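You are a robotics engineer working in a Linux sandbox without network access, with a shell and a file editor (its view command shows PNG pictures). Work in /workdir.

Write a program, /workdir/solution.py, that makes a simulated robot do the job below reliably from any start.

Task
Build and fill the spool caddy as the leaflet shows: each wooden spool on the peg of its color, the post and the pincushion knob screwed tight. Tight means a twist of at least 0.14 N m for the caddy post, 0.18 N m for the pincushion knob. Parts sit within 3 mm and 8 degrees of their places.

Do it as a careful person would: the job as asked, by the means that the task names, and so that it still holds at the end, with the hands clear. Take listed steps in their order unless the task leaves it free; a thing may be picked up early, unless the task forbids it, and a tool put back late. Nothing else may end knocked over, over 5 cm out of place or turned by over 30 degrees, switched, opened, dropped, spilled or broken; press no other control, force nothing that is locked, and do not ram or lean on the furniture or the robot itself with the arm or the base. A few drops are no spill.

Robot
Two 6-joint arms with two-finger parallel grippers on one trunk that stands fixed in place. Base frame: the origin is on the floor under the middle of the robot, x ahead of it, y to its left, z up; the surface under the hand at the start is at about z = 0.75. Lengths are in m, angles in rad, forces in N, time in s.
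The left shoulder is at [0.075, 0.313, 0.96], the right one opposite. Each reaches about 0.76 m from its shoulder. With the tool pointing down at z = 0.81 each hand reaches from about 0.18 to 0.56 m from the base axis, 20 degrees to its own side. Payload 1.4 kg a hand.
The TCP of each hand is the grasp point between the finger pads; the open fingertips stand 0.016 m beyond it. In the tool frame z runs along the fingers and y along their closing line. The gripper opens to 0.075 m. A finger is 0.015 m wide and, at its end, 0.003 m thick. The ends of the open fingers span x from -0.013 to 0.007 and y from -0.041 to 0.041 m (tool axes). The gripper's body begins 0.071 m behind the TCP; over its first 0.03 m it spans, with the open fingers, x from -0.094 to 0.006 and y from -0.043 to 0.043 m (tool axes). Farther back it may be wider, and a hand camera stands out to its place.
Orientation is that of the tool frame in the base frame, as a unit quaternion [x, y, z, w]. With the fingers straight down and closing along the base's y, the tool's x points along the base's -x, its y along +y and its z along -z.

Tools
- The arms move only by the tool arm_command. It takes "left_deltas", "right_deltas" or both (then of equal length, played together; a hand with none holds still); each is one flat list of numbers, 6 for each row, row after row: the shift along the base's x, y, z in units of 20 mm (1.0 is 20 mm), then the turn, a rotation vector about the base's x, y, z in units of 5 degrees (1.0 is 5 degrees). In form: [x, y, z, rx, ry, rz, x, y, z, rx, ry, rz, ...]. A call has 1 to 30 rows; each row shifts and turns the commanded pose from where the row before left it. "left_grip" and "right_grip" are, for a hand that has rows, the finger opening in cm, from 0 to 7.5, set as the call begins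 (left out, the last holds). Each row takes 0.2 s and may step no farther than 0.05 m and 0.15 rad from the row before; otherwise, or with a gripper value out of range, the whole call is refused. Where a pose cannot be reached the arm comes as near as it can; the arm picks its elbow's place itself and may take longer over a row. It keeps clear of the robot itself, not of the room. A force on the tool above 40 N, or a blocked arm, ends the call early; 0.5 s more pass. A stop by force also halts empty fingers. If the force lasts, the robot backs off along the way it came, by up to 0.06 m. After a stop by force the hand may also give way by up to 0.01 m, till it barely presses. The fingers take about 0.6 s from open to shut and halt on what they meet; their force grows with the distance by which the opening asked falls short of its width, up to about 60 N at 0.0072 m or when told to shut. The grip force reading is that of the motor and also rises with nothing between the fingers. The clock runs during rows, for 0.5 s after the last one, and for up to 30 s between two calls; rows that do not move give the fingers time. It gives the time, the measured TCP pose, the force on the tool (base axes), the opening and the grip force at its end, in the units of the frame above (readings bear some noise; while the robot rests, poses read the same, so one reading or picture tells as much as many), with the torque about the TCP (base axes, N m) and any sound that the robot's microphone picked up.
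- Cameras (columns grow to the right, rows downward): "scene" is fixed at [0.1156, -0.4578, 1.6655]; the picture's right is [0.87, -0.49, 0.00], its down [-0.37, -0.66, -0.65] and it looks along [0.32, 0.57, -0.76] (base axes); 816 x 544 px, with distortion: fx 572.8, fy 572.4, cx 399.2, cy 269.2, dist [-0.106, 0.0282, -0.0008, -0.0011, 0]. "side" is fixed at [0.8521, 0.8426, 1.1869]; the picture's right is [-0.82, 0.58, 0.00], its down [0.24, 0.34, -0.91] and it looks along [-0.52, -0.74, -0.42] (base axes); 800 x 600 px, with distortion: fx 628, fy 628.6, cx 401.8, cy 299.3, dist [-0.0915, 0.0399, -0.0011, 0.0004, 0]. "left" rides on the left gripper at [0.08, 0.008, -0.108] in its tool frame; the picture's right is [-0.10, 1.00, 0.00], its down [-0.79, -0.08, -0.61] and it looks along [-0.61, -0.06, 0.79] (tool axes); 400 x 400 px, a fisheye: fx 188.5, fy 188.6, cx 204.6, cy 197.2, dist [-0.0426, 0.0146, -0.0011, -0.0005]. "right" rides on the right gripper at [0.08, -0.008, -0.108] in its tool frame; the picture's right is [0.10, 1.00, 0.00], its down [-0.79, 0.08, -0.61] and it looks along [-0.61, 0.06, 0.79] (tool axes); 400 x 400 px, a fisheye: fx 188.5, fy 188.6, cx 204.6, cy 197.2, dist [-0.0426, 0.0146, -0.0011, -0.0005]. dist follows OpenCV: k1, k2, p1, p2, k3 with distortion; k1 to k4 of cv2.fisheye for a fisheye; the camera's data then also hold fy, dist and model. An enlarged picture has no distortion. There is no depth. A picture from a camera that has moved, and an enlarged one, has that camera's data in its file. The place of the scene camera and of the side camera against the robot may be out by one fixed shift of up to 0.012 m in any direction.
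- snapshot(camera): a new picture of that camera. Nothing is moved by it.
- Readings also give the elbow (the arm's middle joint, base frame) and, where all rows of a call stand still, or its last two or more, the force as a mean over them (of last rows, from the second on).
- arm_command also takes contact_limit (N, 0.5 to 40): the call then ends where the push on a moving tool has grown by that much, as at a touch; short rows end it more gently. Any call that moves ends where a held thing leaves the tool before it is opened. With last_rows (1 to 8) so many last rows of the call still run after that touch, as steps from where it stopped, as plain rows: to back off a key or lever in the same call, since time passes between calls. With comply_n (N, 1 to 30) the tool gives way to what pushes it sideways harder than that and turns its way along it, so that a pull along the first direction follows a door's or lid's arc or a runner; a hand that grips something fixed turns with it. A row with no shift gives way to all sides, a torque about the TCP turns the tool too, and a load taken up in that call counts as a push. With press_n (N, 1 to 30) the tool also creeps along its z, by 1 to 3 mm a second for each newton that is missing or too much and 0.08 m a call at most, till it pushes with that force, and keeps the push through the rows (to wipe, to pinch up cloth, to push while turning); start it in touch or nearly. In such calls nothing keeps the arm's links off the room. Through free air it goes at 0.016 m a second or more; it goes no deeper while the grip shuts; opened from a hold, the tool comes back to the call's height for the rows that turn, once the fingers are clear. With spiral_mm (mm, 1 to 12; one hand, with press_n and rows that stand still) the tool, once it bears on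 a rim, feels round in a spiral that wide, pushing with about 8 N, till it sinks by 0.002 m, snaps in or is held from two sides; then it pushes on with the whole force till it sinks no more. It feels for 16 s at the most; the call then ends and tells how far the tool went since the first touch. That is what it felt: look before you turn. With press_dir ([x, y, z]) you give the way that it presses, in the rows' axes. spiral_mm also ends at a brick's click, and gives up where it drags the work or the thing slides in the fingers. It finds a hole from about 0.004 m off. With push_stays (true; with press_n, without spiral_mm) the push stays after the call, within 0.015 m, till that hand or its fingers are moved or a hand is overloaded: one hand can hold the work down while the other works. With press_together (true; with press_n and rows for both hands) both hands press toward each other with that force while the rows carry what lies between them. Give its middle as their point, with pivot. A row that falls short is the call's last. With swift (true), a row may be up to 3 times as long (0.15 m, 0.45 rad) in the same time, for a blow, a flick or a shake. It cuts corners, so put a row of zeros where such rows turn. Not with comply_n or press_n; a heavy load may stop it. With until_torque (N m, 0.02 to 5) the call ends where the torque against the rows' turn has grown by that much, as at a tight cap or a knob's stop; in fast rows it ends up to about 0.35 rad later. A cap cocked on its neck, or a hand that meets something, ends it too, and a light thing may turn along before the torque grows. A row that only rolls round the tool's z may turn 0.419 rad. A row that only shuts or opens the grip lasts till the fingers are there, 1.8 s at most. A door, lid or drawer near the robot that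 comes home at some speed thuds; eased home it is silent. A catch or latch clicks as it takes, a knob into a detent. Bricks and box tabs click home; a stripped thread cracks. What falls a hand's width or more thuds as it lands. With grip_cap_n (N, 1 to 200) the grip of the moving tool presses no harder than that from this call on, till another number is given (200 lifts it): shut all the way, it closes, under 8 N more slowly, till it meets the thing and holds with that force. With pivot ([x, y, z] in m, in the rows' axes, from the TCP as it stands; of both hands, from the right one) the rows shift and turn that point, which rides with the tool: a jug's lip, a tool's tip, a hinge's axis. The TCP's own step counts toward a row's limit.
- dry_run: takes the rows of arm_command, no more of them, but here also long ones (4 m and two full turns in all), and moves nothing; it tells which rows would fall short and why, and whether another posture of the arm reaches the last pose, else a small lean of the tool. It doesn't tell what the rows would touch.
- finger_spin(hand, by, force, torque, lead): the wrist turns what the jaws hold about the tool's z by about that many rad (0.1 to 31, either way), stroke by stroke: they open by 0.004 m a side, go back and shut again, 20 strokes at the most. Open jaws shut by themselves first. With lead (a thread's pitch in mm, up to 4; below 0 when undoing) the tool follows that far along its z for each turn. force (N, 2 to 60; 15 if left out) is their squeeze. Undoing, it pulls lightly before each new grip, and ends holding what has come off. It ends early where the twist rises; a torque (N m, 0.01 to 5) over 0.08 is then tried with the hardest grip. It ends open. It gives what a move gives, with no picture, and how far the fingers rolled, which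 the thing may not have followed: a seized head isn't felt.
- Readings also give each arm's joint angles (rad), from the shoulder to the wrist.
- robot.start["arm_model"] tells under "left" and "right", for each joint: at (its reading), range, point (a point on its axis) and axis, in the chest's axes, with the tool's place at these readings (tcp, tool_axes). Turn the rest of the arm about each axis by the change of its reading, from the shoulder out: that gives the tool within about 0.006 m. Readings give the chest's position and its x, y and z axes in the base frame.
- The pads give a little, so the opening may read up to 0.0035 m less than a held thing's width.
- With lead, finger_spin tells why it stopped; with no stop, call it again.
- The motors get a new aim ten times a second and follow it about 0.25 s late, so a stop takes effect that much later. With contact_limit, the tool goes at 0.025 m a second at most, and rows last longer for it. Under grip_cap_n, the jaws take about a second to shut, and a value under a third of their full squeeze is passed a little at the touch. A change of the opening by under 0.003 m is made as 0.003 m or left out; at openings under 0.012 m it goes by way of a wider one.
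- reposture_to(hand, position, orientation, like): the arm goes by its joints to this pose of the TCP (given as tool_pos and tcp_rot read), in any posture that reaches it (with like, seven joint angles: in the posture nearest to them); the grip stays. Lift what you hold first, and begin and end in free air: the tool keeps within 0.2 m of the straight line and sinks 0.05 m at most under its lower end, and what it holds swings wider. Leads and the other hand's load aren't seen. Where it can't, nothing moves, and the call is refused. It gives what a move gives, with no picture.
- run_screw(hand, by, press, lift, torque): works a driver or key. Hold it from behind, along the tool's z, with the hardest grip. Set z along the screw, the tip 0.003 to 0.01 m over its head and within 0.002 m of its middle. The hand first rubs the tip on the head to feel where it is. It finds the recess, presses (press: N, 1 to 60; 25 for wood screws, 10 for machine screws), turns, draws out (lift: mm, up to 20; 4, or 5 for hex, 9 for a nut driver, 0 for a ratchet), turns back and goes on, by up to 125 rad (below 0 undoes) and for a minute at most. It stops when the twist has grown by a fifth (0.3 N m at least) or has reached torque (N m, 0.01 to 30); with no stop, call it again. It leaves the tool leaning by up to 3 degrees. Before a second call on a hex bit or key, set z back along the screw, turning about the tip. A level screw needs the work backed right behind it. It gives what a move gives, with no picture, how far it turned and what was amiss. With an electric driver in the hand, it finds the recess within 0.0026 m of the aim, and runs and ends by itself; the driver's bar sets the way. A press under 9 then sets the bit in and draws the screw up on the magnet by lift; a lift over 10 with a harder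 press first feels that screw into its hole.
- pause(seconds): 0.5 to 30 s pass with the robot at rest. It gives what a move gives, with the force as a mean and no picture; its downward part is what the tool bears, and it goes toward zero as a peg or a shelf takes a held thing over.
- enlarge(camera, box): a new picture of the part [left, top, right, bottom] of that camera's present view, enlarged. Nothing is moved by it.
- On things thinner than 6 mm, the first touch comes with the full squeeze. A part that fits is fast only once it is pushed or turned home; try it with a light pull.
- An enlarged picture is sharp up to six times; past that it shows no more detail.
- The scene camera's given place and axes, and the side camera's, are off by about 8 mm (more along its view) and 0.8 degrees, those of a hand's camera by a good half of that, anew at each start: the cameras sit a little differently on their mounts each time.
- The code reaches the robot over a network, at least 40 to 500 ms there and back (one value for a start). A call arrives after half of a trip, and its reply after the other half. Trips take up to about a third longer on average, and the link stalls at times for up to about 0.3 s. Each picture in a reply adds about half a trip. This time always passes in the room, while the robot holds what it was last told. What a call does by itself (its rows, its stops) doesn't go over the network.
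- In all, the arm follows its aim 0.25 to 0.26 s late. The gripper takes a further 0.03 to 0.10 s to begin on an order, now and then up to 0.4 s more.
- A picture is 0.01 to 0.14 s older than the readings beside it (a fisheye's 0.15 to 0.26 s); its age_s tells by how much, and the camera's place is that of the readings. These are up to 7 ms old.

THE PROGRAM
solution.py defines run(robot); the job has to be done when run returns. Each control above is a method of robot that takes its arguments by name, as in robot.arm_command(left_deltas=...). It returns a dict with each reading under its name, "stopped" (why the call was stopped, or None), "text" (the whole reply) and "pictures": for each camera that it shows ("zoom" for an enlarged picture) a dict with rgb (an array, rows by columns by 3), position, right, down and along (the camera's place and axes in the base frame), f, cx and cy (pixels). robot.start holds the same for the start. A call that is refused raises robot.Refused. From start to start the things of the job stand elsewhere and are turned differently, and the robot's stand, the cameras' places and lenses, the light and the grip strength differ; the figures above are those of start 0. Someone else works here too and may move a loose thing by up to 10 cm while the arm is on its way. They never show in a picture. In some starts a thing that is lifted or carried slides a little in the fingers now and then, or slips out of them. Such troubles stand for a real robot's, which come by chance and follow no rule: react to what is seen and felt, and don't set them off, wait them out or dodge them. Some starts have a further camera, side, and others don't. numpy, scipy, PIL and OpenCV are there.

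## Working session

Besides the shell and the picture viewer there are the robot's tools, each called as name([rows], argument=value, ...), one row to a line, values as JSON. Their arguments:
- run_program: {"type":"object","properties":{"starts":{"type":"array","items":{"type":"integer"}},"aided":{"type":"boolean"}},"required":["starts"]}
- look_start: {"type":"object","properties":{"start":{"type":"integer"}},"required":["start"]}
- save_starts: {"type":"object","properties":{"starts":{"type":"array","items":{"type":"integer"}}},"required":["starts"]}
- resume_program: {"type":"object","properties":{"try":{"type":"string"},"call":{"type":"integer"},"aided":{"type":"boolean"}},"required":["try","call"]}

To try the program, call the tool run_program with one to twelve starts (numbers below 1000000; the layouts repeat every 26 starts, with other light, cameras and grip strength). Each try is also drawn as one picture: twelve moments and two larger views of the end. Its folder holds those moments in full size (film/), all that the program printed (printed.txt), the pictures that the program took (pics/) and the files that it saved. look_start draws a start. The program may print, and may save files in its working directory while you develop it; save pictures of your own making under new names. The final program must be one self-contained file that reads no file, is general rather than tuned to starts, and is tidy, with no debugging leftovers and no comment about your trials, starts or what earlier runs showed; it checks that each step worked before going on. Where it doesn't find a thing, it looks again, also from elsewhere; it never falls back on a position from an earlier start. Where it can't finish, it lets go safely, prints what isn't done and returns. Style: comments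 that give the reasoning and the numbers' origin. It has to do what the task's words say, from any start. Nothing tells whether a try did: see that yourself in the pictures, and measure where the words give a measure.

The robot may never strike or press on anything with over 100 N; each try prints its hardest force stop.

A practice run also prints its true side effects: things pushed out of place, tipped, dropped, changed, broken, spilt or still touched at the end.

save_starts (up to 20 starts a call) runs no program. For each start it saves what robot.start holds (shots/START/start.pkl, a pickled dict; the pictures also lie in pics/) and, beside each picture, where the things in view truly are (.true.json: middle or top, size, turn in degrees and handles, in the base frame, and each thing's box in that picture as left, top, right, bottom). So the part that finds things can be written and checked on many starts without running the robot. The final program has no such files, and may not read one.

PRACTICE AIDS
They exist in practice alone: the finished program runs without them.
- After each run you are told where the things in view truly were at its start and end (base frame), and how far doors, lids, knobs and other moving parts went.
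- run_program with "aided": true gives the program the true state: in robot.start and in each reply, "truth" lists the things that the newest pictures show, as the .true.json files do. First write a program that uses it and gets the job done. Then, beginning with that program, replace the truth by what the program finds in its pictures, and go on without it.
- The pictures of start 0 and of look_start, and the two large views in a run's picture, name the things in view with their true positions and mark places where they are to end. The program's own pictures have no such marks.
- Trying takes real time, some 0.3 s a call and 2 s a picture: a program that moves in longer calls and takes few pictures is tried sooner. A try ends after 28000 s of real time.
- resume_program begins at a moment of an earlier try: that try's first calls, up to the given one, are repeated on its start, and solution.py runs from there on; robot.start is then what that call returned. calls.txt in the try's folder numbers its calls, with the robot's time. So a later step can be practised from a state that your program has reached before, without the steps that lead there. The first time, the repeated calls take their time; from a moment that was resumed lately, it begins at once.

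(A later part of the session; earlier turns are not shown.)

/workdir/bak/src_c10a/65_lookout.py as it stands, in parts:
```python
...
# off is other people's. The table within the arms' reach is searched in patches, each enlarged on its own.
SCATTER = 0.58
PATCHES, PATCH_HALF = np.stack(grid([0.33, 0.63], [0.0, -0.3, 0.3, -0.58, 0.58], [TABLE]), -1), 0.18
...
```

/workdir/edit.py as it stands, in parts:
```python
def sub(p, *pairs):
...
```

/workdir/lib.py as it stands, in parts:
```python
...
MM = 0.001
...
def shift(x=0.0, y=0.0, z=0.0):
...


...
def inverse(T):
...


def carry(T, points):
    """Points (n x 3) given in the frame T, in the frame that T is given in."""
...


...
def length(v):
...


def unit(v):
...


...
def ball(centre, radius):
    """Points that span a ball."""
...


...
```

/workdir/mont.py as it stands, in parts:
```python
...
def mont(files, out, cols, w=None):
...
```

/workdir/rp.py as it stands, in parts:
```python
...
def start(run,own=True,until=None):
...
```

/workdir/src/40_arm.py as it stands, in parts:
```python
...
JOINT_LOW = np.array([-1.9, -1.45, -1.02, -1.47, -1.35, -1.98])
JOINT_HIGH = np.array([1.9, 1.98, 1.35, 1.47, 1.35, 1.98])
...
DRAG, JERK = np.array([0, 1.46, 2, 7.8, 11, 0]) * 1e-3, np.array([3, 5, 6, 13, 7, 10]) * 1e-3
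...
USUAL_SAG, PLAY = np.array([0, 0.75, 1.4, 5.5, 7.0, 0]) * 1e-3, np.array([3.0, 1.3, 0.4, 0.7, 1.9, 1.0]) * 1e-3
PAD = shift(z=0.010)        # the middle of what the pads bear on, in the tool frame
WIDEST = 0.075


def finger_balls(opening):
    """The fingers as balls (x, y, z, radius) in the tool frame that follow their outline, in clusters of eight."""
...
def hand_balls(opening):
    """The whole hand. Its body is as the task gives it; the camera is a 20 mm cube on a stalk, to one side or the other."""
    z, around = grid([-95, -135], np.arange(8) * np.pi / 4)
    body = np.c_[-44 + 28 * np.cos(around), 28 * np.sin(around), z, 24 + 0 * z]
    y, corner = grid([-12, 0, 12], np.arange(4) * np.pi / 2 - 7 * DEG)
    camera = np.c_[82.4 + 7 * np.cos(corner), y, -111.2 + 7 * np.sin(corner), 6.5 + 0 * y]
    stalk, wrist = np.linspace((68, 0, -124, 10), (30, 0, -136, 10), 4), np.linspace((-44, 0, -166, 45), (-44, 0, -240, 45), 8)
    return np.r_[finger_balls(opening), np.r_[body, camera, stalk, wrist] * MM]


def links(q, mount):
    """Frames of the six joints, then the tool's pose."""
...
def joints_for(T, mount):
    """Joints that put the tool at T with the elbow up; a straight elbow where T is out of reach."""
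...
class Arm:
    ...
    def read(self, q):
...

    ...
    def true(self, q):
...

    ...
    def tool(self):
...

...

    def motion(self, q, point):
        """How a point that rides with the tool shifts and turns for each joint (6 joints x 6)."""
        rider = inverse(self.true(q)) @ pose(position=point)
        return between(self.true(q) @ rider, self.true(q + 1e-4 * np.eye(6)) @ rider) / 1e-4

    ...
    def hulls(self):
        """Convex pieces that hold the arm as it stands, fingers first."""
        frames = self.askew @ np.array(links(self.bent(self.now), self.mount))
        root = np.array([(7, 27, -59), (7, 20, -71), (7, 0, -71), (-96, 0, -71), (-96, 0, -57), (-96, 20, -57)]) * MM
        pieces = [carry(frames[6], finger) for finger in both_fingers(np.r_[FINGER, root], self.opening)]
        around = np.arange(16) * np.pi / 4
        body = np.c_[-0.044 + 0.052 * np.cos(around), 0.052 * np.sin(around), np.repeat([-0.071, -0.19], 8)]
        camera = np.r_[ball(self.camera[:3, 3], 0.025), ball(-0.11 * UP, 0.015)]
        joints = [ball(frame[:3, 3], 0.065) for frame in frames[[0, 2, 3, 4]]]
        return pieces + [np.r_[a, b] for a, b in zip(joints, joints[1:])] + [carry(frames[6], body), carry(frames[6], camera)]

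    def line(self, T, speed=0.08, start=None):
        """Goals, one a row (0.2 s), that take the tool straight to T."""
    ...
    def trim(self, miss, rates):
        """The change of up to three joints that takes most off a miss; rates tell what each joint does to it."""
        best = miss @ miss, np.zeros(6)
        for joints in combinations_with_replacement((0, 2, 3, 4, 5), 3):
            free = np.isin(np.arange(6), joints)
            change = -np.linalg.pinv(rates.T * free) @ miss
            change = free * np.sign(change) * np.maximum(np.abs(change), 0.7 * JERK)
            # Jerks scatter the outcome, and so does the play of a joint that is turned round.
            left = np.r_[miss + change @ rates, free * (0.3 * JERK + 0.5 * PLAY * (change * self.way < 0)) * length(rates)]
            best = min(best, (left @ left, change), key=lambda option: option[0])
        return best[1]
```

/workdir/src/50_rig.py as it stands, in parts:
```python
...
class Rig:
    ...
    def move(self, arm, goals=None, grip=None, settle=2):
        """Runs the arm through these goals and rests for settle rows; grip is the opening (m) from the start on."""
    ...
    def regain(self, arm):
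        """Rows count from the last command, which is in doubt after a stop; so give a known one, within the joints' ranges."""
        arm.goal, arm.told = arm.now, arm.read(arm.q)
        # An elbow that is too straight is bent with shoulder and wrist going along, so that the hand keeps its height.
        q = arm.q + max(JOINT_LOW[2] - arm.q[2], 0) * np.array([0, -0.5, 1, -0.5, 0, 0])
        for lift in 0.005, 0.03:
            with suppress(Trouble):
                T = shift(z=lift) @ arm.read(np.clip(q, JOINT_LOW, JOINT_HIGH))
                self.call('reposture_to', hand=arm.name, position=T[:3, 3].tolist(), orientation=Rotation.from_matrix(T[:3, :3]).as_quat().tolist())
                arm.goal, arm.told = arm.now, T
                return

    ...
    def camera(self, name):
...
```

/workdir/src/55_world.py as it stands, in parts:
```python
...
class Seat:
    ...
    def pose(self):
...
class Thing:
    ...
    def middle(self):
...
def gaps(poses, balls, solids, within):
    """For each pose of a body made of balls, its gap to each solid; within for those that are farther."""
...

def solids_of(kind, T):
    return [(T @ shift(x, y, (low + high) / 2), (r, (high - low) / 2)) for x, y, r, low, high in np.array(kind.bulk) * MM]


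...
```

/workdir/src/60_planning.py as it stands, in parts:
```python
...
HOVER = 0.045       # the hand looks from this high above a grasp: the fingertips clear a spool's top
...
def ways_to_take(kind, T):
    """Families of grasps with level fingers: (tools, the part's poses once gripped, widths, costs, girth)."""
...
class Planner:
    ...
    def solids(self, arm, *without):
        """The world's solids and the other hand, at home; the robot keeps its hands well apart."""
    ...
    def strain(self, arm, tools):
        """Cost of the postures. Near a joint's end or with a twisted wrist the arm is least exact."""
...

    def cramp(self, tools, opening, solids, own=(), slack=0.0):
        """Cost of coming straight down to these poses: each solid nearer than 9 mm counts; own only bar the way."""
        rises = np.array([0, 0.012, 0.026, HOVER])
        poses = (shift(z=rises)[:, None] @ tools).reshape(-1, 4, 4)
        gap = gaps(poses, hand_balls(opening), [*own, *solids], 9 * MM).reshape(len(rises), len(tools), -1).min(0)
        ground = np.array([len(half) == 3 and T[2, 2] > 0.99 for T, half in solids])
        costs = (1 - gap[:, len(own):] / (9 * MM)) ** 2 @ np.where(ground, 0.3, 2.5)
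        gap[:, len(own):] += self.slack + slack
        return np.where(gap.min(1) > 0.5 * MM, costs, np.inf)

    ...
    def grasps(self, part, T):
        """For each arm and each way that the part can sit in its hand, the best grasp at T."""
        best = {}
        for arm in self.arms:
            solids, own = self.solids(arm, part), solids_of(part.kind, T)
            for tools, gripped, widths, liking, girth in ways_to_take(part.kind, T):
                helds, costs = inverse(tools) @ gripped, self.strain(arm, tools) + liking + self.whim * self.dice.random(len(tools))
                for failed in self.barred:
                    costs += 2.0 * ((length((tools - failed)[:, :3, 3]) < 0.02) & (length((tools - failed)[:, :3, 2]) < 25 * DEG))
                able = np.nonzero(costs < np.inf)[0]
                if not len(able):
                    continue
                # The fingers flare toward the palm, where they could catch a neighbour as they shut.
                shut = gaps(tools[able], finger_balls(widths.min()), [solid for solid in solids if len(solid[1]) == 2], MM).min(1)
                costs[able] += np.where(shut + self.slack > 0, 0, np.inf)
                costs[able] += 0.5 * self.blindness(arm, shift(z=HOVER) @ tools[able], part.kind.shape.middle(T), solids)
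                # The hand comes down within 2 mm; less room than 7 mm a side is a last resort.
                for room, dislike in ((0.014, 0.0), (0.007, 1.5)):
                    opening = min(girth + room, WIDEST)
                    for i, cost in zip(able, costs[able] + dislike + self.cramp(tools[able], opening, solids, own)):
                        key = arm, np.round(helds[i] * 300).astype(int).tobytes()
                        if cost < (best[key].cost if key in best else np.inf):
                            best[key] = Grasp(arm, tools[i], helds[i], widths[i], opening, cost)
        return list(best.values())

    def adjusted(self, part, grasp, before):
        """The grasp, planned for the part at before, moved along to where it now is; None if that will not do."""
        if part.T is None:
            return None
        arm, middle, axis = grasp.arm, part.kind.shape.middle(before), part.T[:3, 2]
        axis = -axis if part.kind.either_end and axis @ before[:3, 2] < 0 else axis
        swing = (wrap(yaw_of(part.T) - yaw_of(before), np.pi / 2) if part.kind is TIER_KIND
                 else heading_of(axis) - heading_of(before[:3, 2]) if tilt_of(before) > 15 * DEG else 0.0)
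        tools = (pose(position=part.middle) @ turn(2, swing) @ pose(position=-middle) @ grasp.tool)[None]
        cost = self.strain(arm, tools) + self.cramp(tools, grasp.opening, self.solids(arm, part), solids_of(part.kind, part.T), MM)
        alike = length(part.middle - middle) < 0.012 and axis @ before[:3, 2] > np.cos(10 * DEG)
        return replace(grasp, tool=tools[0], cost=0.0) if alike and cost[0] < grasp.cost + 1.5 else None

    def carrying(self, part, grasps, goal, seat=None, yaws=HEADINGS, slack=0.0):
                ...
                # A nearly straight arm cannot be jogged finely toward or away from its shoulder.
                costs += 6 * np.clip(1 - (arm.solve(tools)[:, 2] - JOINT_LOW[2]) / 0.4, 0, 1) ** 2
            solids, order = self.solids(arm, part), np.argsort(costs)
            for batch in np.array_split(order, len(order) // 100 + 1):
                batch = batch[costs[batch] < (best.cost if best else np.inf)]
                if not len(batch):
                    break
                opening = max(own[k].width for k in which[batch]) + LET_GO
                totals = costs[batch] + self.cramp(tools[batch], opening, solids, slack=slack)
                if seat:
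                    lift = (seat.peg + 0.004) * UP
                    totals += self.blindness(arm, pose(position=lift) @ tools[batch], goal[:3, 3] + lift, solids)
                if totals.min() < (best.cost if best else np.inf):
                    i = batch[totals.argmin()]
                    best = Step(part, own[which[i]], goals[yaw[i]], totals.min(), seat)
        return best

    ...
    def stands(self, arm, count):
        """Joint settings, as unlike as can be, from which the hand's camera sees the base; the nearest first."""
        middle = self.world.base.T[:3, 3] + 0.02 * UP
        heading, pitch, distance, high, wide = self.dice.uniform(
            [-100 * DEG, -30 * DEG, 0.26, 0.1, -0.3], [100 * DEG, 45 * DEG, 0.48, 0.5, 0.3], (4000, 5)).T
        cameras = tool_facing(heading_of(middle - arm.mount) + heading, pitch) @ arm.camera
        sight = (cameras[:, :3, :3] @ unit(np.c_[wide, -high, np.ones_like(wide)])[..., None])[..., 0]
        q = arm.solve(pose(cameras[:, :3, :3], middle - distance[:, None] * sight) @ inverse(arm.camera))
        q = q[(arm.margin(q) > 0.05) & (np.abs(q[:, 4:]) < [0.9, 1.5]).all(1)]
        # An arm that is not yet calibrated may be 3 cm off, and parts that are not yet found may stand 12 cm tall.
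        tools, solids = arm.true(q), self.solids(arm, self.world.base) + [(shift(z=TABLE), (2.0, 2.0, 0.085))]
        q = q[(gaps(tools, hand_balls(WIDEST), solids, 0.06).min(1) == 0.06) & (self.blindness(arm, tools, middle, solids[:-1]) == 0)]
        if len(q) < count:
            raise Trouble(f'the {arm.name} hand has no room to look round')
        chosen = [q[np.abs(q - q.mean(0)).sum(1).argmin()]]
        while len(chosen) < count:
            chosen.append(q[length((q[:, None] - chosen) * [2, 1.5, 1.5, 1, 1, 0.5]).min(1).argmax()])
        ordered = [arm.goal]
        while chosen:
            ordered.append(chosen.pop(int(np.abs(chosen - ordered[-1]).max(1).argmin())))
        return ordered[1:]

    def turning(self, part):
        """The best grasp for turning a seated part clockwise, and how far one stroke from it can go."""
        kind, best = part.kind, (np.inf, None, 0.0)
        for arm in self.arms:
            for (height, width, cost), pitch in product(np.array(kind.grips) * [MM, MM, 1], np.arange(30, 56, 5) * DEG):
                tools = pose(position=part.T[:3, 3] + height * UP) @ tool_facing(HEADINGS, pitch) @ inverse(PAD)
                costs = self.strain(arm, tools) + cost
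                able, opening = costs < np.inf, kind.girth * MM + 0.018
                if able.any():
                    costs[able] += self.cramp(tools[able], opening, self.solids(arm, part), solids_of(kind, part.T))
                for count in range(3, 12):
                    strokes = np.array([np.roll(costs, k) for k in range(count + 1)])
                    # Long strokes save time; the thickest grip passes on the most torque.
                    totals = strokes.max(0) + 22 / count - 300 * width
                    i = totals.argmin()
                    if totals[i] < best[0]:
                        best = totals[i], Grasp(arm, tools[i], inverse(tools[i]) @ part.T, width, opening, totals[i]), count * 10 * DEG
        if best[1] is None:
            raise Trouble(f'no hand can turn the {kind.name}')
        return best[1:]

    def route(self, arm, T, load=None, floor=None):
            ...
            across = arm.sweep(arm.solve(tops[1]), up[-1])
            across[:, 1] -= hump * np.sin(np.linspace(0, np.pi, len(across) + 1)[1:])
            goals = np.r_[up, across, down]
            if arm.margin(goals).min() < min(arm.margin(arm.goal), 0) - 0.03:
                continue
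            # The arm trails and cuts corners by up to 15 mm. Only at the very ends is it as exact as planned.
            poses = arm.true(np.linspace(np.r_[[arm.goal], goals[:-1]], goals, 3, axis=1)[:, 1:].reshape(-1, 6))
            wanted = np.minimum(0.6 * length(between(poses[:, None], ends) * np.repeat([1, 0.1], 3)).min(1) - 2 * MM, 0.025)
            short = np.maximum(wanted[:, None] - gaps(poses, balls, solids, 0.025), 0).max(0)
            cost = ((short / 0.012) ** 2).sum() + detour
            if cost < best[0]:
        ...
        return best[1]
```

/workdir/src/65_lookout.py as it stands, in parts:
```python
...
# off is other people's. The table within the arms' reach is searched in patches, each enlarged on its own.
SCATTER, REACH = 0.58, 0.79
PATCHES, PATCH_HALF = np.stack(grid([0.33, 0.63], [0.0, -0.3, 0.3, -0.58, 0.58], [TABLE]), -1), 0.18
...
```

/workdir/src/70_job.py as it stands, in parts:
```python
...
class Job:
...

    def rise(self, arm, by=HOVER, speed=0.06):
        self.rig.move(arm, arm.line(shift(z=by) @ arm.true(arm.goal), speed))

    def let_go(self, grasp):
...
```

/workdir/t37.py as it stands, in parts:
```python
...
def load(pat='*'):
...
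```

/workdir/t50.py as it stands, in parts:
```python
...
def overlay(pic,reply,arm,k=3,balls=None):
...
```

```bash
cd /workdir && cat dev/log.py dev/trace.py dev/opt.py && cat edit.py
```

```text
import pickle, time, traceback, io, sys, builtins
np.set_printoptions(precision=2, suppress=True, linewidth=220)
class Logged:
    """Wraps the robot: records every call for offline replay."""
    def __init__(s, robot):
        s.r = robot; s.start = robot.start; s.Refused = robot.Refused; s.f = open('log.pkl', 'wb'); s.n = 0; s.truth = {}
        s.clock = robot.start['clock']; s.put('start', {}, robot.start)
    def put(s, name, k, r):
        r = dict(r); r['pictures'] = {c: {**p, 'rgb': cv2.imencode('.png', p['rgb'])[1]} for c, p in r.get('pictures', {}).items()}
        pickle.dump((name, k, r), s.f); s.f.flush(); s.clock = r.get('clock', s.clock); s.n += 1
        for t in r.get('truth', []): s.truth[t['name'] + (str(t['centre']) if 'bobbin' in t['name'] else '')] = t
    def __getattr__(s, name):
        def f(**k):
            try: r = getattr(s.r, name)(**k)
            except s.Refused as e:
                pickle.dump((name, k, {'refused': str(e)}), s.f); s.f.flush(); raise
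            s.put(name, k, r); return r
        return f
_OUT, _REPLAY = [], []
def say(*a):
    line = ' '.join(('%.2f' % x if isinstance(x, float) else str(x)) for x in a)
    if _OUT: _OUT[0].write('[%d %.0f] ' % (_OUT[1].n, _OUT[1].clock) + line + '\n'); _OUT[0].flush()
    else: builtins.print('[%d]' % _REPLAY[0].n if _REPLAY else '', line)
def logged(main):
    def run(robot):
        if type(robot).__name__ == 'Replay': _REPLAY[:] = [robot]; return main(robot)
        r = Logged(robot); _OUT[:] = [open('say.txt', 'w'), r]; t = time.time()
        try: main(r)
        except Exception: say(traceback.format_exc()); print(traceback.format_exc()[-700:])
        say('real time', time.time() - t)
    return run
def draw(view, items, k=2):
    im = cv2.resize(view.rgb[..., ::-1], None, fx=k, fy=k, interpolation=cv2.INTER_CUBIC)
    for shape, T in items:
        for u in visible_edges(view, shape, T, [i for i in items if i[1] is not T and hasattr(i[0], 'cast')], 5)[1]:
            cv2.circle(im, tuple(np.round(((u + 0.5) * k - 0.5) * 16).astype(int).tolist()), 14, (255, 255, 0), -1, cv2.LINE_AA, 4)
    return im


_KINDS = {k.name: k for k in [BASE_KIND, POST_KIND, TIER_KIND, KNOB_KIND, BOBBIN_KIND, THIMBLE_KIND, *SPOOL_KINDS.values()]}
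class _P(pickle.Pickler):
    def persistent_id(s, o):
        if o is s.robot: return 'robot'
        if isinstance(o, Kind): return 'k:' + o.name
        if isinstance(o, np.ndarray) and o.dtype == np.uint8 and o.ndim == 3: return 'z:%d,%d,%d' % o.shape
        if isinstance(o, (type, Shape, type(say))):
            for k, v in globals().items():
                if v is o and k[0] != '_': return 'g:' + k
class _U(pickle.Unpickler):
    def persistent_load(s, k):
        return s.robot if k == 'robot' else _KINDS[k[2:]] if k[0] == 'k' else np.zeros(eval(k[2:]), np.uint8) if k[0] == 'z' else globals()[k[2:]]
def save_state(robot, name, state):
    if not _OUT: return
    with open('state_%s.pkl' % name, 'wb') as f:
        p = _P(f); p.robot = robot; p.dump(state)
    say('STATE', name, 'after call', robot.n - 1)
def load_state(robot, path):
    u = _U(open(path, 'rb')); u.robot = robot; return u.load()
MAX_SETBACKS, RESUME, ONLY_SURVEY, MAX_CLOCK = 12, None, False, 3000
_U6 = np.repeat([1000, 1 / DEG], 3)
_N = {'setbacks': 0}
class Enough(BaseException): pass
def print(*a):
    say('PRINT', *a); builtins.print(*a)
    if str(a[0]).startswith('Setback'):
        _N['setbacks'] += 1
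        if _N['setbacks'] >= MAX_SETBACKS: raise Enough()
def check_clock():
    if _OUT and _OUT[1].clock > MAX_CLOCK: raise Enough()
def after(cls, name):
    def deco(f):
        old = getattr(cls, name) if cls else globals()[name]
        def new(*a, **k):
            t = time.process_time(); r = old(*a, **k); _N['cpu'] = time.process_time() - t; f(r, *a, **k); check_clock(); return r
        setattr(cls, name, new) if cls else globals().__setitem__(name, new)
    return deco
def short(part): return part.kind.name.replace(' spool', '').split()[-1]
def where(part): return 'none' if part.T is None else '%s t%.0f' % ((part.middle * 1000).round().astype(int), tilt_of(part.T) / DEG)
def vs_truth(look, part):
    truth = look.rig.robot.truth
    if 'caddy base' not in truth or part.T is None: return ''
    word = {'upper tier': 'tier', 'caddy post': 'post'}.get(part.kind.name, part.kind.name.split()[0])
    cands = [t for t in truth.values() if word in t['name'].split()]
    if not cands: return '?'
    b = truth['caddy base']; B = shift(*b['centre'][:2], TABLE) @ turn(2, b['yaw'] * DEG)
    p = carry(shift(*(B - look.world.base.T)[:3, 3]), part.middle[None])[0]
    t = min(cands, key=lambda t: length(p - t['centre']))
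    return 'err %s t%d' % (((p - t['centre']) * 1000).round().astype(int), t['tilt'])
@after(Lookout, 'overview')
def _(r, s):
    w = s.world; rel = inverse(w.base.T) @ w.leaflet
    say('overview base', w.base.T[:2, 3] * 1000, yaw_of(w.base.T) / DEG, 'true', [s.rig.robot.truth.get('caddy base', {}).get(k) for k in ('centre', 'yaw')], 'leaflet', w.leaflet[:2, 3] * 1000, yaw_of(w.leaflet) / DEG,
        'boards', [(b[:2, 3] * 1000).round().tolist() + [round(yaw_of(b) / DEG), h] for b, h in w.boards], 'true', [(t['centre'][:2], t['yaw']) for t in s.rig.robot.truth.values() if 'board' in t['name']])
@after(None, 'calibrate')
def _(r, arms, sightings, base):
    for arm, own in zip(arms, sightings):
        e = np.array([between(arm.true(q) @ arm.camera @ seen, r) * _U6 for q, seen, w in own])
        say('calib', arm.name, len(own), 'rms', np.sqrt((e ** 2).mean(0)), 'offset', arm.offset * 1000)
@after(Lookout, 'search')
def _(r, s, names=None, thorough=False):
    say('search', names, thorough, 'cpu', _N['cpu'], '; '.join('%s %s' % (short(p), vs_truth(s, p) or where(p)) for p in s.world.parts if not p.seat))
@after(Lookout, 'confirm')
def _(r, s, part, names):
    if not r: say('  GONE', short(part), where(part))
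@after(Planner, 'next_step')
def _(r, s, part, limit):
    if not r: return say('plan', short(part), where(part), 'NONE')
    t = r.grasp.tool
    say('plan', short(part), where(part), r.grasp.arm.name, 'cost', float(r.cost), 'spin %.0f' % (r.spin / DEG) if r.spin else 'seat' if r.seat else 'stage %s t%.0f' % (r.goal[:2, 3], tilt_of(r.goal) / DEG),
        'pitch %.0f open %.0f' % (np.arctan2(-t[2, 0], -t[2, 2]) / DEG, r.grasp.opening * 1000), 'q', r.grasp.arm.solve(t), 'cpu', _N['cpu'])
@after(Planner, 'adjusted')
def _(r, s, part, grasp, before):
    say('  hover', 'gone' if part.T is None else (part.middle - part.kind.shape.middle(before)) * 1000, where(part), 'ok' if r else 'REPLAN')
@after(Job, 'descend')
def _(r, s, arm, tool): say('  down err', between(tool, arm.tool)[:3] * 1000, 'F', arm.force)
@after(Lookout, 'in_hand')
def _(r, s, arm, part, held): say('  held', (r - held)[:3, 3] * 1000, 'swing %.1f' % (length((r - held)[:3, 2]) / DEG), 'open %.1f/%.1f' % (arm.opening * 1000, arm.grip * 1000), 'sup', _N.get('sup'))
@after(None, 'refit_held')
def _(r, *a): _N['sup'] = r and float(r.support)
@after(None, 'register')
def _(r, *a): _N['reg'] = _N.get('reg', '') + ('+' if r is not None else '-')
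@after(Lookout, 'gauge')
def _(r, s, arm, part, seat, held=None):
    reg = _N.pop('reg', '')
    if r[0] is None: return say('  gauge NONE', reg)
    m = -misplacement(part, r[0], seat.pose) * _U6; R = turn(2, -heading_of(-arm.tool[:3, 0] + arm.tool[:3, 2]))[:3, :3]
    say('  gauge' if held is not None else '  inspect', R @ m[:3], 'lean', R @ m[3:], reg, 'sup', _N['sup'] if held is not None else '', 'dheld', (r[1] - held)[:3, 3] * 1000 if held is not None else '')
@after(Rig, 'jog')
def _(r, s, arm, change, rows=1):
    _N.setdefault('jogs', []).append((''.join(str(j + 1) for j in np.nonzero(change)[0]), arm.tool.copy()))
@after(Rig, 'wiggle')
def _(r, s, arm, point, force):
    _N['jogs'][-1] = ('W', arm.tool.copy())
@after(Job, 'let_go')
def _(r, s, grasp):
    if [j for j in _N.pop('jogs', []) if j[0] == 'W']: say('  wiggled down')
@after(Job, 'enter')
def _(r, s, grasp, top): say('  enter', 'OK' if r else 'BLOCKED', _jogs(grasp, top))
def _jogs(grasp, top):
    sl = grasp.arm.slant(grasp.foot); out = []
    for name, tool in _N.pop('jogs', []):
        off = (tool @ grasp.held - top)[:3, 3]; out.append('%s:%.1f@%.0f' % (name, length((off - off[2] * sl)[:2]) * 1000, off[2] * 1000))
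    return ' '.join(out)
@after(Job, 'aim')
def _(r, s, grasp, top): say('  aim', _jogs(grasp, top))
@after(Job, 'stroke')
def _(r, s, grasp, angle, press=0.0):
    tr = s.rig.robot.truth
    say('  stroke %.0f' % (angle / DEG), press, 'caddy %.1f' % (r / DEG), 'off', (s.world.base.T - grasp.tool @ PAD)[:2, 3] * 1000, 'drift', (s.world.base.T[:2, 3] - s.anchor[:2]) * 1000, [tr[k]['yaw'] for k in ('caddy base', 'caddy post', 'upper caddy tier', 'pincushion knob') if k in tr])
@after(Job, 'persist')
def _(r, s, task, *a, **k):
    if r and a and isinstance(a[0], Thing): save_state(s.rig.robot, str(s.world.parts.index(a[0])), s)
    if r and task.__name__ == 'new' or task.__name__ == 'survey':
        save_state(s.rig.robot, 'survey', s)
        if ONLY_SURVEY: raise Enough()
@logged
def run(robot):
    try:
        if robot.start['clock'] > 1:
            job = load_state(robot, RESUME); Lookout.survey = lambda s: None
        else: job = Job(robot)
        _N['job'] = job
        job.run()
    except Enough: say('ENOUGH')
MAX_SETBACKS, MAX_CLOCK = 9, 2800
_init = Rig.__init__
def _rig_init(s, robot):
    _init(s, robot)
    if int(round(robot.start['left_tool_pos'][0] * 1e4)) % 2 and 'side' in s.fixed:
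        del s.fixed['side']; s.cameras.remove('side'); say('NO SIDE CAMERA')
Rig.__init__ = _rig_init
def sub(p, *pairs):
    p='/workdir/src/'+p if '/' not in p else p
    s=open(p).read()
    for a,b in pairs:
        assert s.count(a)==1,(p,a,s.count(a))
        s=s.replace(a,b)
    open(p,'w').write(s)
def swap(p, start, end, new):
    """replace from start marker up to (not including) end marker"""
    p='/workdir/src/'+p if '/' not in p else p
    s=open(p).read(); assert s.count(start)==1,(start,s.count(start)); a=s.index(start); b=s.index(end,a+1) if end else len(s)
    open(p,'w').write(s[:a]+new+s[b:])
```

```bash
cd /workdir && cat fake.py && cat t50.py && cat t52.py && cat t53.py && cat t37.py
```

```text
# runs the Job logic against a kinematic stand-in (no pictures), to catch coding errors and planning dead ends
import sys,time,pickle,numpy as np
import lib
from lib import *
import t13
class Fake:
    class Refused(Exception): pass
    def __init__(s,n):
        s.start=pickle.load(open(f'shots/{n}/start.pkl','rb')); s.A={a:Arm(a,s.start) for a in ('left','right')}; s.clock=0; s.calls=0
        s.cmd={a:A.read(A.q) for a,A in s.A.items()}; s.q={a:A.q for a,A in s.A.items()}; s.open={a:0.075 for a in s.A}; s.rng=np.random.default_rng(n)
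    def reply(s):
        r={'stopped':None,'text':''}; s.calls+=1; s.clock+=0.8
        for a,A in s.A.items():
            T=A.read(s.q[a]); r.update({a+'_tool_pos':T[:3,3],a+'_tcp_rot':Rotation.from_matrix(T[:3,:3]).as_quat(),a+'_opening':s.open[a],a+'_force':np.zeros(3),a+'_moment':np.zeros(3)})
        return r
    def follow(s,a):
        c=joints_for(s.cmd[a],s.A[a].mount); c=c-lead(c,0); lag=lead(c,1)-lead(c,0)+s.rng.normal(0,0.001,6); s.q[a]=np.clip(s.q[a],c-lag,c+lag)
    def reposture_to(s,hand,position,orientation,like=None):
        s.cmd[hand]=pose(Rotation.from_quat(orientation).as_matrix(),position); s.follow(hand); return s.reply()
    def arm_command(s,**k):
        for a in s.A:
            if a+'_deltas' in k:
                rows=np.reshape(k[a+'_deltas'],(-1,6))*np.repeat([0.02,5*DEG],3); assert 1<=len(rows)<=30 and length(rows[:,:3]).max()<=0.05 and length(rows[:,3:]).max()<=0.15
                if a+'_grip' in k:
                    g=k[a+'_grip']/100; p=s.job.rig.arms[a=='right'].tool[:3,3]
                    near=any(length(t.middle-p)<0.04 for t in s.job.world.things())
                    s.open[a]=g+0.009 if near and g<s.open[a]-0.01 and len(rows)<4 else g
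                for r in rows: s.cmd[a]=nudged(s.cmd[a],r); s.follow(a); s.clock+=0.2
        return s.reply()
def play(n):
    R=Fake(n); job=R.job=Job(R); w,_=t13.make(n); W=job.world; W.boards,W.leaflet,W.base.T=w.boards,w.leaflet,w.base.T
    for p,o in zip(W.parts,w.parts): p.T=o.T
    L=job.lookout; count=[0]
    def survey():
        for arm in job.rig.arms: job.rig.regain(arm)
        L.park(*job.rig.arms)
    L.survey=survey; L.review=lambda *a:None; L.confirm=lambda *a:True; L.in_hand=lambda arm,part,held:held
    def hunt(p): raise Trouble('unknown')
    L.hunt=hunt
    def gauge(arm,part,seat,held=None): return (arm.tool@held,held) if held is not None else (shift(z=part.thread if not count[0] else 0)@seat.pose,None)
    L.gauge=gauge
    def locate(names,turned=0.0):
        if turned and turned!=np.pi/2:
            count[0]+=1
            if count[0]>3: W.follow(W.base,W.base.T@turn(2,-turned+3*DEG))
    L.locate_caddy=locate
    old=job.put_on
    def put_on(step):
        if step.part.press: count[0]=0
        old(step); count[0]+=not step.part.press
    job.put_on=put_on; t=time.time(); job.run(); print(n,'clock %.0f calls %d cpu %.0f'%(R.clock,R.calls,time.time()-t),flush=True)
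for n in map(int,sys.argv[1:]): play(n)
# overlay of the arm model on start pictures
import pickle,sys,cv2,numpy as np
from lib import *
from mont import mont
def overlay(pic,reply,arm,k=3,balls=None):
    T=camera_pose(pic); im=cv2.resize(pic['rgb'][...,::-1],None,fx=k,fy=k,interpolation=cv2.INTER_CUBIC)
    def px(p):
        l=carry(inverse(T),p); return (raw_pixels(pic,l[:,:2]/l[:,2:])+0.5)*k-0.5,l[:,2]
    m=np.array([0.06,0.3 if arm=='left' else -0.3,0.96])
    tool=pose(Rotation.from_quat(reply[arm+'_tcp_rot']).as_matrix(),reply[arm+'_tool_pos']); q=joints_for(tool,m); fr=links(q,m)
    b=hand_balls(reply[arm+'_opening']); u,d=px(carry(tool,b[:,:3]))
    if balls is not None:
        e=balls(q,m); u2,d2=px(e[:,:3]); u=np.r_[u,u2]; d=np.r_[d,d2]; b=np.r_[b,e]
    mask=np.zeros(im.shape[:2],np.uint8)
    for p,z,r in zip(u,d,b[:,3]): cv2.circle(mask,tuple(p.round().astype(int).tolist()),int(r*pic['f']*k/z)+1,255,-1)
    im=(255*(im/255.)**0.6).astype(np.uint8)
    cv2.drawContours(im,cv2.findContours(mask,cv2.RETR_LIST,cv2.CHAIN_APPROX_NONE)[0],-1,(255,255,0),1)
    j,_=px(np.array([f[:3,3] for f in fr]))
    cv2.polylines(im,[j.round().astype(np.int32)],False,(0,0,255),1)
    c=j[3:].mean(0); h=int(0.22*pic['f']*k/d.mean())
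    return cv2.getRectSubPix(im,(2*h,2*h),tuple(c.tolist()))
if __name__=='__main__':
    ims=[]
    for n in map(int,sys.argv[1:]):
        s=pickle.load(open(f'shots/{n}/start.pkl','rb'))
        for cam in ('scene','side'):
            if cam in s['pictures']:
                for a in ('left','right'): ims.append(overlay(s['pictures'][cam],s,a))
    mont(ims,'v/o.png',4,380)
from rp import *
np.set_printoptions(precision=3,suppress=True,linewidth=200)
S,R,job=resume('029_start15',4,until=476)
os_,orr=S.sightings,S.recognise
def s(view,kind,c,r):
    o=os_(view,kind,c,r); 
    if o: print(R.n-1,'sight',[(round(float(a),2),(p*1000).round().tolist()) for a,p in o])
    return o
def rec(view,kind,near,radius,others=()):
    f=orr(view,kind,near,radius,others); print(R.n-1,'recog',kind.name,near,f and (round(f.support,2),round(f.seen),round(f.weakest,2),kind.shape.middle(f.T),round(S.tilt_of(f.T)/S.DEG))); return f
S.sightings,S.recognise=s,rec
try: job.install(job.world.parts[5])
except Ended as e: print(e)
# collects views that show the loose white spool: wh/run.pkl
from rp import *
import pickle,os,re
os.makedirs('wh',exist_ok=True)
for run in sys.argv[1:]:
    try: S,R,job=resume(run,'survey')
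    except Exception as e: print(run,'skip',e); continue
    rig,w=job.rig,job.world; n0=R.n
    last=max(int(m) for m in re.findall(r'\[(\d+) \d+\] overview',open('runs/%s/say.txt'%run).read()))
    tb=[t for name,k,r in R.log[:n0] for t in r.get('truth',[]) if t['name']=='caddy base'][-1]
    off=np.r_[w.base.T[:2,3]-tb['centre'][:2],0]; out=[]; count={}
    for n,(name,k,r) in enumerate(R.log):
        if 'refused' in r: continue
        if name!='enlarge':
            if 'left_tool_pos' in r:
                for a in rig.arms: a.note(r)
            continue
        if n<last: continue
        t=[t for t in r.get('truth',[]) if t['name'].startswith('white')]
        if not t or t[0]['centre'][2]>0.789: continue
        c=np.array(t[0]['centre'])+off; pic=unpack(r)['pictures']['zoom']; cam=k['camera']
        for a in rig.arms:
            if a.name==cam: a.q=S.joints_for(S.camera_pose(pic)@S.inverse(a.camera_read),a.mount)
        v=job.lookout.screened(rig.masked(cam,pic,c),c)
        if not v.shows(v.project(S.ball(c,0.02))).all(): continue
        wide=v.size[0]/v.scale(c); key=(cam,wide>0.25,tuple((v.eye*10).round()),tuple((c*30).round()))
        count[key]=count.get(key,0)+1
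        if count[key]>(2 if wide>0.25 else 1): continue
        v.cover(S.carry(w.leaflet@S.SHEET@S.shift(x=0.025),S.SHEET_CORNERS*[5/6,1,1]))
        out.append(dict(run=run,n=n,cam=cam,png=r['pictures']['zoom']['rgb'],f=v.f,c=v.centre,T=v.T,cov=np.packbits(v.covered>0.5),middle=c,tilt=t[0]['tilt'],wide=wide,base=w.base.T))
    pickle.dump(out,open('wh/%s.pkl'%run,'wb')); print(run,len(out),flush=True)
# stats of recorded recognise() calls
from lib import *
import pickle,glob,sys
np.set_printoptions(precision=2,suppress=True,linewidth=200)
K={k.name:k for k in [BASE_KIND,POST_KIND,TIER_KIND,KNOB_KIND,BOBBIN_KIND,THIMBLE_KIND,*SPOOL_KINDS.values()]}
def load(pat='*'):
    for f in sorted(glob.glob('rec/%s.pkl'%pat)):
        yield from pickle.load(open(f,'rb'))
def view_of(r):
    rgb=cv2.imdecode(r['png'],1); v=View(dict(rgb=rgb,f=r['f'],cx=r['c'][0],cy=r['c'][1]),r['T'])
    v.covered=np.unpackbits(r['cov'])[:rgb.shape[0]*rgb.shape[1]].reshape(rgb.shape[:2]).astype(np.float32); return v
def truth_of(r,v,p):
    word={'upper tier':'tier','caddy post':'post'}.get(r['kind'],r['kind'].split()[0])
    c=[t for t in r['truth'] if word in t[0].split()]
    if not c: return 9,None
    d=[length(np.cross(t[1]-v.eye,unit(p-v.eye))) for t in c]; i=int(np.argmin(d)); return d[i],c[i]
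if __name__=='__main__':
  rows=[]
  for r in load():
    if not r['fit']: continue
    v=view_of(r); k=K[r['kind']]; T,sup,seen=r['fit']; m=k.shape.middle(T); others=[(K[n].shape,t) for n,t in r['others']]
    d,t=truth_of(r,v,m)
    v0=view_of(r); v0.covered[:]=0; allw=visible_edges(v0,k.shape,T)[3].sum()
    sp=colour_spots(v,k.shape,T,others); like={f:float(sample(v.likeness(f),p).mean()) for f,p in sp.items()}
    allc=np.hstack([sample(v.likeness(f),p) for f,p in sp.items()]).mean()
    ok=d<0.012 and t is not None
    rows.append((ok,r['kind'],sup-k.support,seen/allw,like.get(k.colour,0),allc))
    if not ok or sup-k.support<0.2 or seen/allw<0.7: print('T' if ok else 'F',r['run'][9:],r['n'],r['cam'],r['caller'][:4],r['kind'].split()[0 if 'spool' in r['kind'] else -1],'sup%+.2f seen %.0f share %.2f col %.2f all %.2f'%(sup-k.support,seen,seen/allw,like.get(k.colour,0),allc),(m*1000).round().astype(int),'t%.0f'%(tilt_of(T)/DEG),'d%.0f'%(d*1000), t and 't%d'%t[2])
  print(len(rows),sum(r[0] for r in rows))
```

```bash
cd /workdir && cp -r src bak/src_c13_start && cat > e1.py <<'EOF'
from edit import *
# 1 trim
sub('40_arm.py',
("""            # Jerks scatter the outcome, and so does the play of a joint that is turned round.
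            left = np.r_[miss + change @ rates, free * (0.3 * JERK + 0.5 * PLAY * (change * self.way < 0)) * length(rates)]
""",
"""            # Jerks scatter the outcome, and so does the play of a joint that is turned round. The rates hold
            # only for small changes: on an arm of 0.6 m an arc leaves its tangent by 0.3 m times the angle squared.
            scatter = free * (0.3 * JERK + 0.5 * PLAY * (change * self.way < 0)) * length(rates)
            left = np.r_[miss + change @ rates, scatter, 0.3 * change ** 2]
"""),
("""    def motion(self, q, point):""",
'''    def within(self, q):
        """The joints q, brought into range. As the elbow is bent, shoulder and wrist go along to keep the hand's height."""
        return np.clip(q + np.maximum(JOINT_LOW[2] - q[..., 2:3], 0) * [0, -0.5, 1, -0.5, 0, 0], JOINT_LOW, JOINT_HIGH)

    def motion(self, q, point):'''),
("""    stalk, wrist = np.linspace((68, 0, -124, 10), (30, 0, -136, 10), 4), np.linspace((-44, 0, -166, 45), (-44, 0, -240, 45), 8)
    return np.r_[finger_balls(opening), np.r_[body, camera, stalk, wrist] * MM]
""",
"""    stalk = np.linspace((68, 0, -124, 10), (30, 0, -136, 10), 4)
    return np.r_[finger_balls(opening), np.r_[body, camera, stalk] * MM]


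# The forearm's outer half and the wrist, each in its joint's frame, as pictures show them. The wrist's
# yaw motor stands out by 95 mm, on the side away from the camera.
FOREARM_BALLS = np.r_[np.linspace((120, 0, 60, 36), (220, 0, 60, 36), 6), [(245, -12, 60, 42), (245, 12, 60, 42)]] * MM
WRIST_BALLS = np.array([(37, 0, 0, 42), (74, 0, 0, 45), (74, 0, 50, 34), (40, 0, 65, 30),
                        (59, 0, 76, 21), (89, 0, 76, 21), (74, -15, 76, 21), (74, 15, 76, 21)]) * MM
"""),
("""        joints = [ball(frame[:3, 3], 0.065) for frame in frames[[0, 2, 3, 4]]]
        return pieces + [np.r_[a, b] for a, b in zip(joints, joints[1:])] + [carry(frames[6], body), carry(frames[6], camera)]
""",
"""        wrist = np.vstack([ball(lump[:3], 1.25 * lump[3]) for lump in WRIST_BALLS])
        joints = [ball(frame[:3, 3], 0.065) for frame in frames[[0, 2, 3, 4]]]
        pieces += [np.r_[a, b] for a, b in zip(joints, joints[1:])]
        return pieces + [carry(frames[3], wrist), carry(frames[6], body), carry(frames[6], camera)]
"""))
sub('50_rig.py',
("""        # An elbow that is too straight is bent with shoulder and wrist going along, so that the hand keeps its height.
        q = arm.q + max(JOINT_LOW[2] - arm.q[2], 0) * np.array([0, -0.5, 1, -0.5, 0, 0])
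""", ""),
("arm.read(np.clip(q, JOINT_LOW, JOINT_HIGH))", "arm.read(arm.within(arm.q))"))
sub('55_world.py',
("""def solids_of(kind, T):""",
'''def clearances(arm, tools, balls, solids, within):
    """The same for an arm at these tool poses: its forearm, its wrist, and the balls that ride with the tool."""
    frames = links(joints_for(tools, arm.mount), arm.mount)
    return np.min([gaps(*body, solids, within) for body in ((frames[2], FOREARM_BALLS), (frames[3], WRIST_BALLS), (tools, balls))], 0)


def solids_of(kind, T):'''))
sub('60_planning.py',
("def cramp(self, tools, opening,", "def cramp(self, arm, tools, opening,"),
("gap = gaps(poses, hand_balls(opening), [*own, *solids], 9 * MM)", "gap = clearances(arm, poses, hand_balls(opening), [*own, *solids], 9 * MM)"),
("self.cramp(tools[able], opening, solids, own)", "self.cramp(arm, tools[able], opening, solids, own)"),
("self.cramp(tools, grasp.opening,", "self.cramp(arm, tools, grasp.opening,"),
("self.cramp(tools[batch],", "self.cramp(arm, tools[batch],"),
("self.cramp(tools[able], opening, self.solids(arm, part)", "self.cramp(arm, tools[able], opening, self.solids(arm, part)"),
("gaps(tools, hand_balls(WIDEST), solids, 0.06)", "clearances(arm, tools, hand_balls(WIDEST), solids, 0.06)"),
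("gaps(poses, balls, solids, 0.025)", "clearances(arm, poses, balls, solids, 0.025)"),
("""            for tools, gripped, widths, liking, girth in ways_to_take(part.kind, T):
                helds, costs = inverse(tools) @ gripped, self.strain(arm, tools) + liking + self.whim * self.dice.random(len(tools))
""",
"""            # At the edge of the arm's reach the pads may, as a last resort, only just pass the part's middle.
            inward = (arm.mount - T[:3, 3]) * [1, 1, 0]
            shortfalls = (0.0, 0.15) if 0.68 < length(inward) < REACH else (0.0,)
            for (tools, gripped, widths, liking, girth), short in product(ways_to_take(part.kind, T), shortfalls):
                tools = pose(position=short * part.kind.girth * MM * unit(inward)) @ tools
                helds = inverse(tools) @ gripped
                costs = self.strain(arm, tools) + liking + 20 * short + self.whim * self.dice.random(len(tools))
"""))
sub('40_arm.py', ("WIDEST = 0.075\n", "WIDEST, REACH = 0.075, 0.79        # of the fingers, and of the fingertips from the shoulder\n"))
sub('65_lookout.py', ("SCATTER, REACH = 0.58, 0.79", "SCATTER = 0.58"))
sub('70_job.py',
("""    def rise(self, arm, by=HOVER, speed=0.06):
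        self.rig.move(arm, arm.line(shift(z=by) @ arm.true(arm.goal), speed))
""",
'''    def rise(self, arm, by=HOVER):
        """Lifts the hand, as straight as the joints' ranges allow."""
        goals = arm.within(arm.line(shift(z=by) @ arm.true(arm.goal), 0.06))
        self.rig.move(arm, goals + arm.goal - arm.within(arm.goal))
'''))
EOF
PYTHONPATH=. python3 e1.py && python3 build.py && grep -n "rise(" src/*.py && cat > t54.py <<'EOF'
from t50 import *
def balls(q,m):
    fr=links(q,m); return np.r_[np.c_[carry(fr[2],FOREARM_BALLS[:,:3]),FOREARM_BALLS[:,3]],np.c_[carry(fr[3],WRIST_BALLS[:,:3]),WRIST_BALLS[:,3]]]
ims=[]
for n in map(int,sys.argv[1:]):
    s=pickle.load(open(f'shots/{n}/start.pkl','rb'))
    for cam in ('scene','side'):
        if cam in s['pictures']:
            for a in ('left','right'): ims.append(overlay(s['pictures'][cam],s,a,balls=balls))
mont(ims,'v/o.png',4,380)
EOF
python3 t54.py 0 3 && cat t13.py
```

```text
2313 lines
src/70_job.py:41:    def rise(self, arm, by=HOVER):
src/70_job.py:49:        self.rise(grasp.arm)
src/70_job.py:71:        self.rise(arm)
src/70_job.py:253:        self.rise(grasp.arm)
src/70_job.py:267:        self.rise(grasp.arm)
src/70_job.py:299:        self.rise(arm, 0.035)
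src/70_job.py:315:                self.rise(arm)
# planner on the true layouts
from lab2 import *
from lay import things
import pickle,sys
def make(n,rng=None):
    start=pickle.load(open(f'shots/{n}/start.pkl','rb')); arms=[Arm(a,start) for a in ('left','right')]
    for a in arms: a.goal=a.home
    w=World(); rng=rng or np.random.default_rng(n)
    for t in things(n):
        c=np.array(t['centre']); k=kind_of(t['name'])
        if t['name']=='caddy base': w.base.T=shift(c[0],c[1],TABLE)@turn(2,np.radians(t['yaw']))
        elif 'board' in t['name']: w.boards.append((shift(c[0],c[1],TABLE)@turn(2,np.radians(t['yaw'])),t['size'][0]/2))
        elif k:
            p=[p for p in w.parts if p.kind is k and p.T is None]
            if p: p[0].T=k.shape.placed(c,rng.uniform(0,6.28) if t['tilt']>5 else np.radians(t['yaw']),np.radians(t['tilt']))
    for p in w.parts:
        if p.T is not None: p.T=w.settled(p.kind,p.T,p.T[:3,3]+UP)
    a=45*DEG if n==12 else 0
    w.leaflet=shift(*w.base.T[:3,3])@turn(2,a)@shift(0.13)
    return w,arms
if __name__=='__main__':
  for n in map(int,sys.argv[1:]):
    w,arms=make(n); P=Planner(w,arms); out=[]; t0=time.time(); worst=0
    for p in w.parts:
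        if p.T is None: out.append('?'); p.seat=w.free_seats(p)[0]; p.T=p.seat.pose; continue
        txt=p.kind.name.split()[-1 if p.kind.colour=='walnut' else 0][:3]+(str(round(tilt_of(p.T)/DEG)) if tilt_of(p.T)>0.2 else '')+':'
        for k in range(6):
            t1=time.time(); s=P.next_step(p,4+k); worst=max(worst,time.time()-t1)
            if not s: txt+='FAIL(%d)'%len(P.grasps(p,p.T)); break
            if s.spin: w.follow(w.base,w.base.T@turn(2,-s.spin)); txt+='T%d '%round(s.spin/DEG); continue
            arm=s.grasp.arm
            try:
                arm.goal=P.route(arm,shift(z=HOVER)@s.grasp.tool)[-1]
                arm.goal=P.route(arm,shift(z=(s.seat.peg if s.seat else 0)+0.012)@s.goal@inverse(s.grasp.held),(p,s.grasp.held))[-1]
            except Trouble: txt+='NOWAY'
            p.T=s.goal; arm.goal=arm.solve(shift(z=HOVER)@s.goal@inverse(s.grasp.held))
            txt+=arm.name[0].upper()+('%.0f'%s.cost if s.seat else 'u' if tilt_of(p.T)<0.2 else 'f')
            if s.seat: break
        p.seat=s.seat if s and s.seat else w.free_seats(p)[0]; p.T=p.seat.pose
        if p.press: g,stroke=P.turning(p); p.tight=True; txt+='/%s%d,%d'%(g.arm.name[0],round(stroke/DEG),g.width*1000)
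        out.append(txt)
    print(n,' '.join(out),'| %.0fs %.0fs'%(time.time()-t0,worst),flush=True)
```

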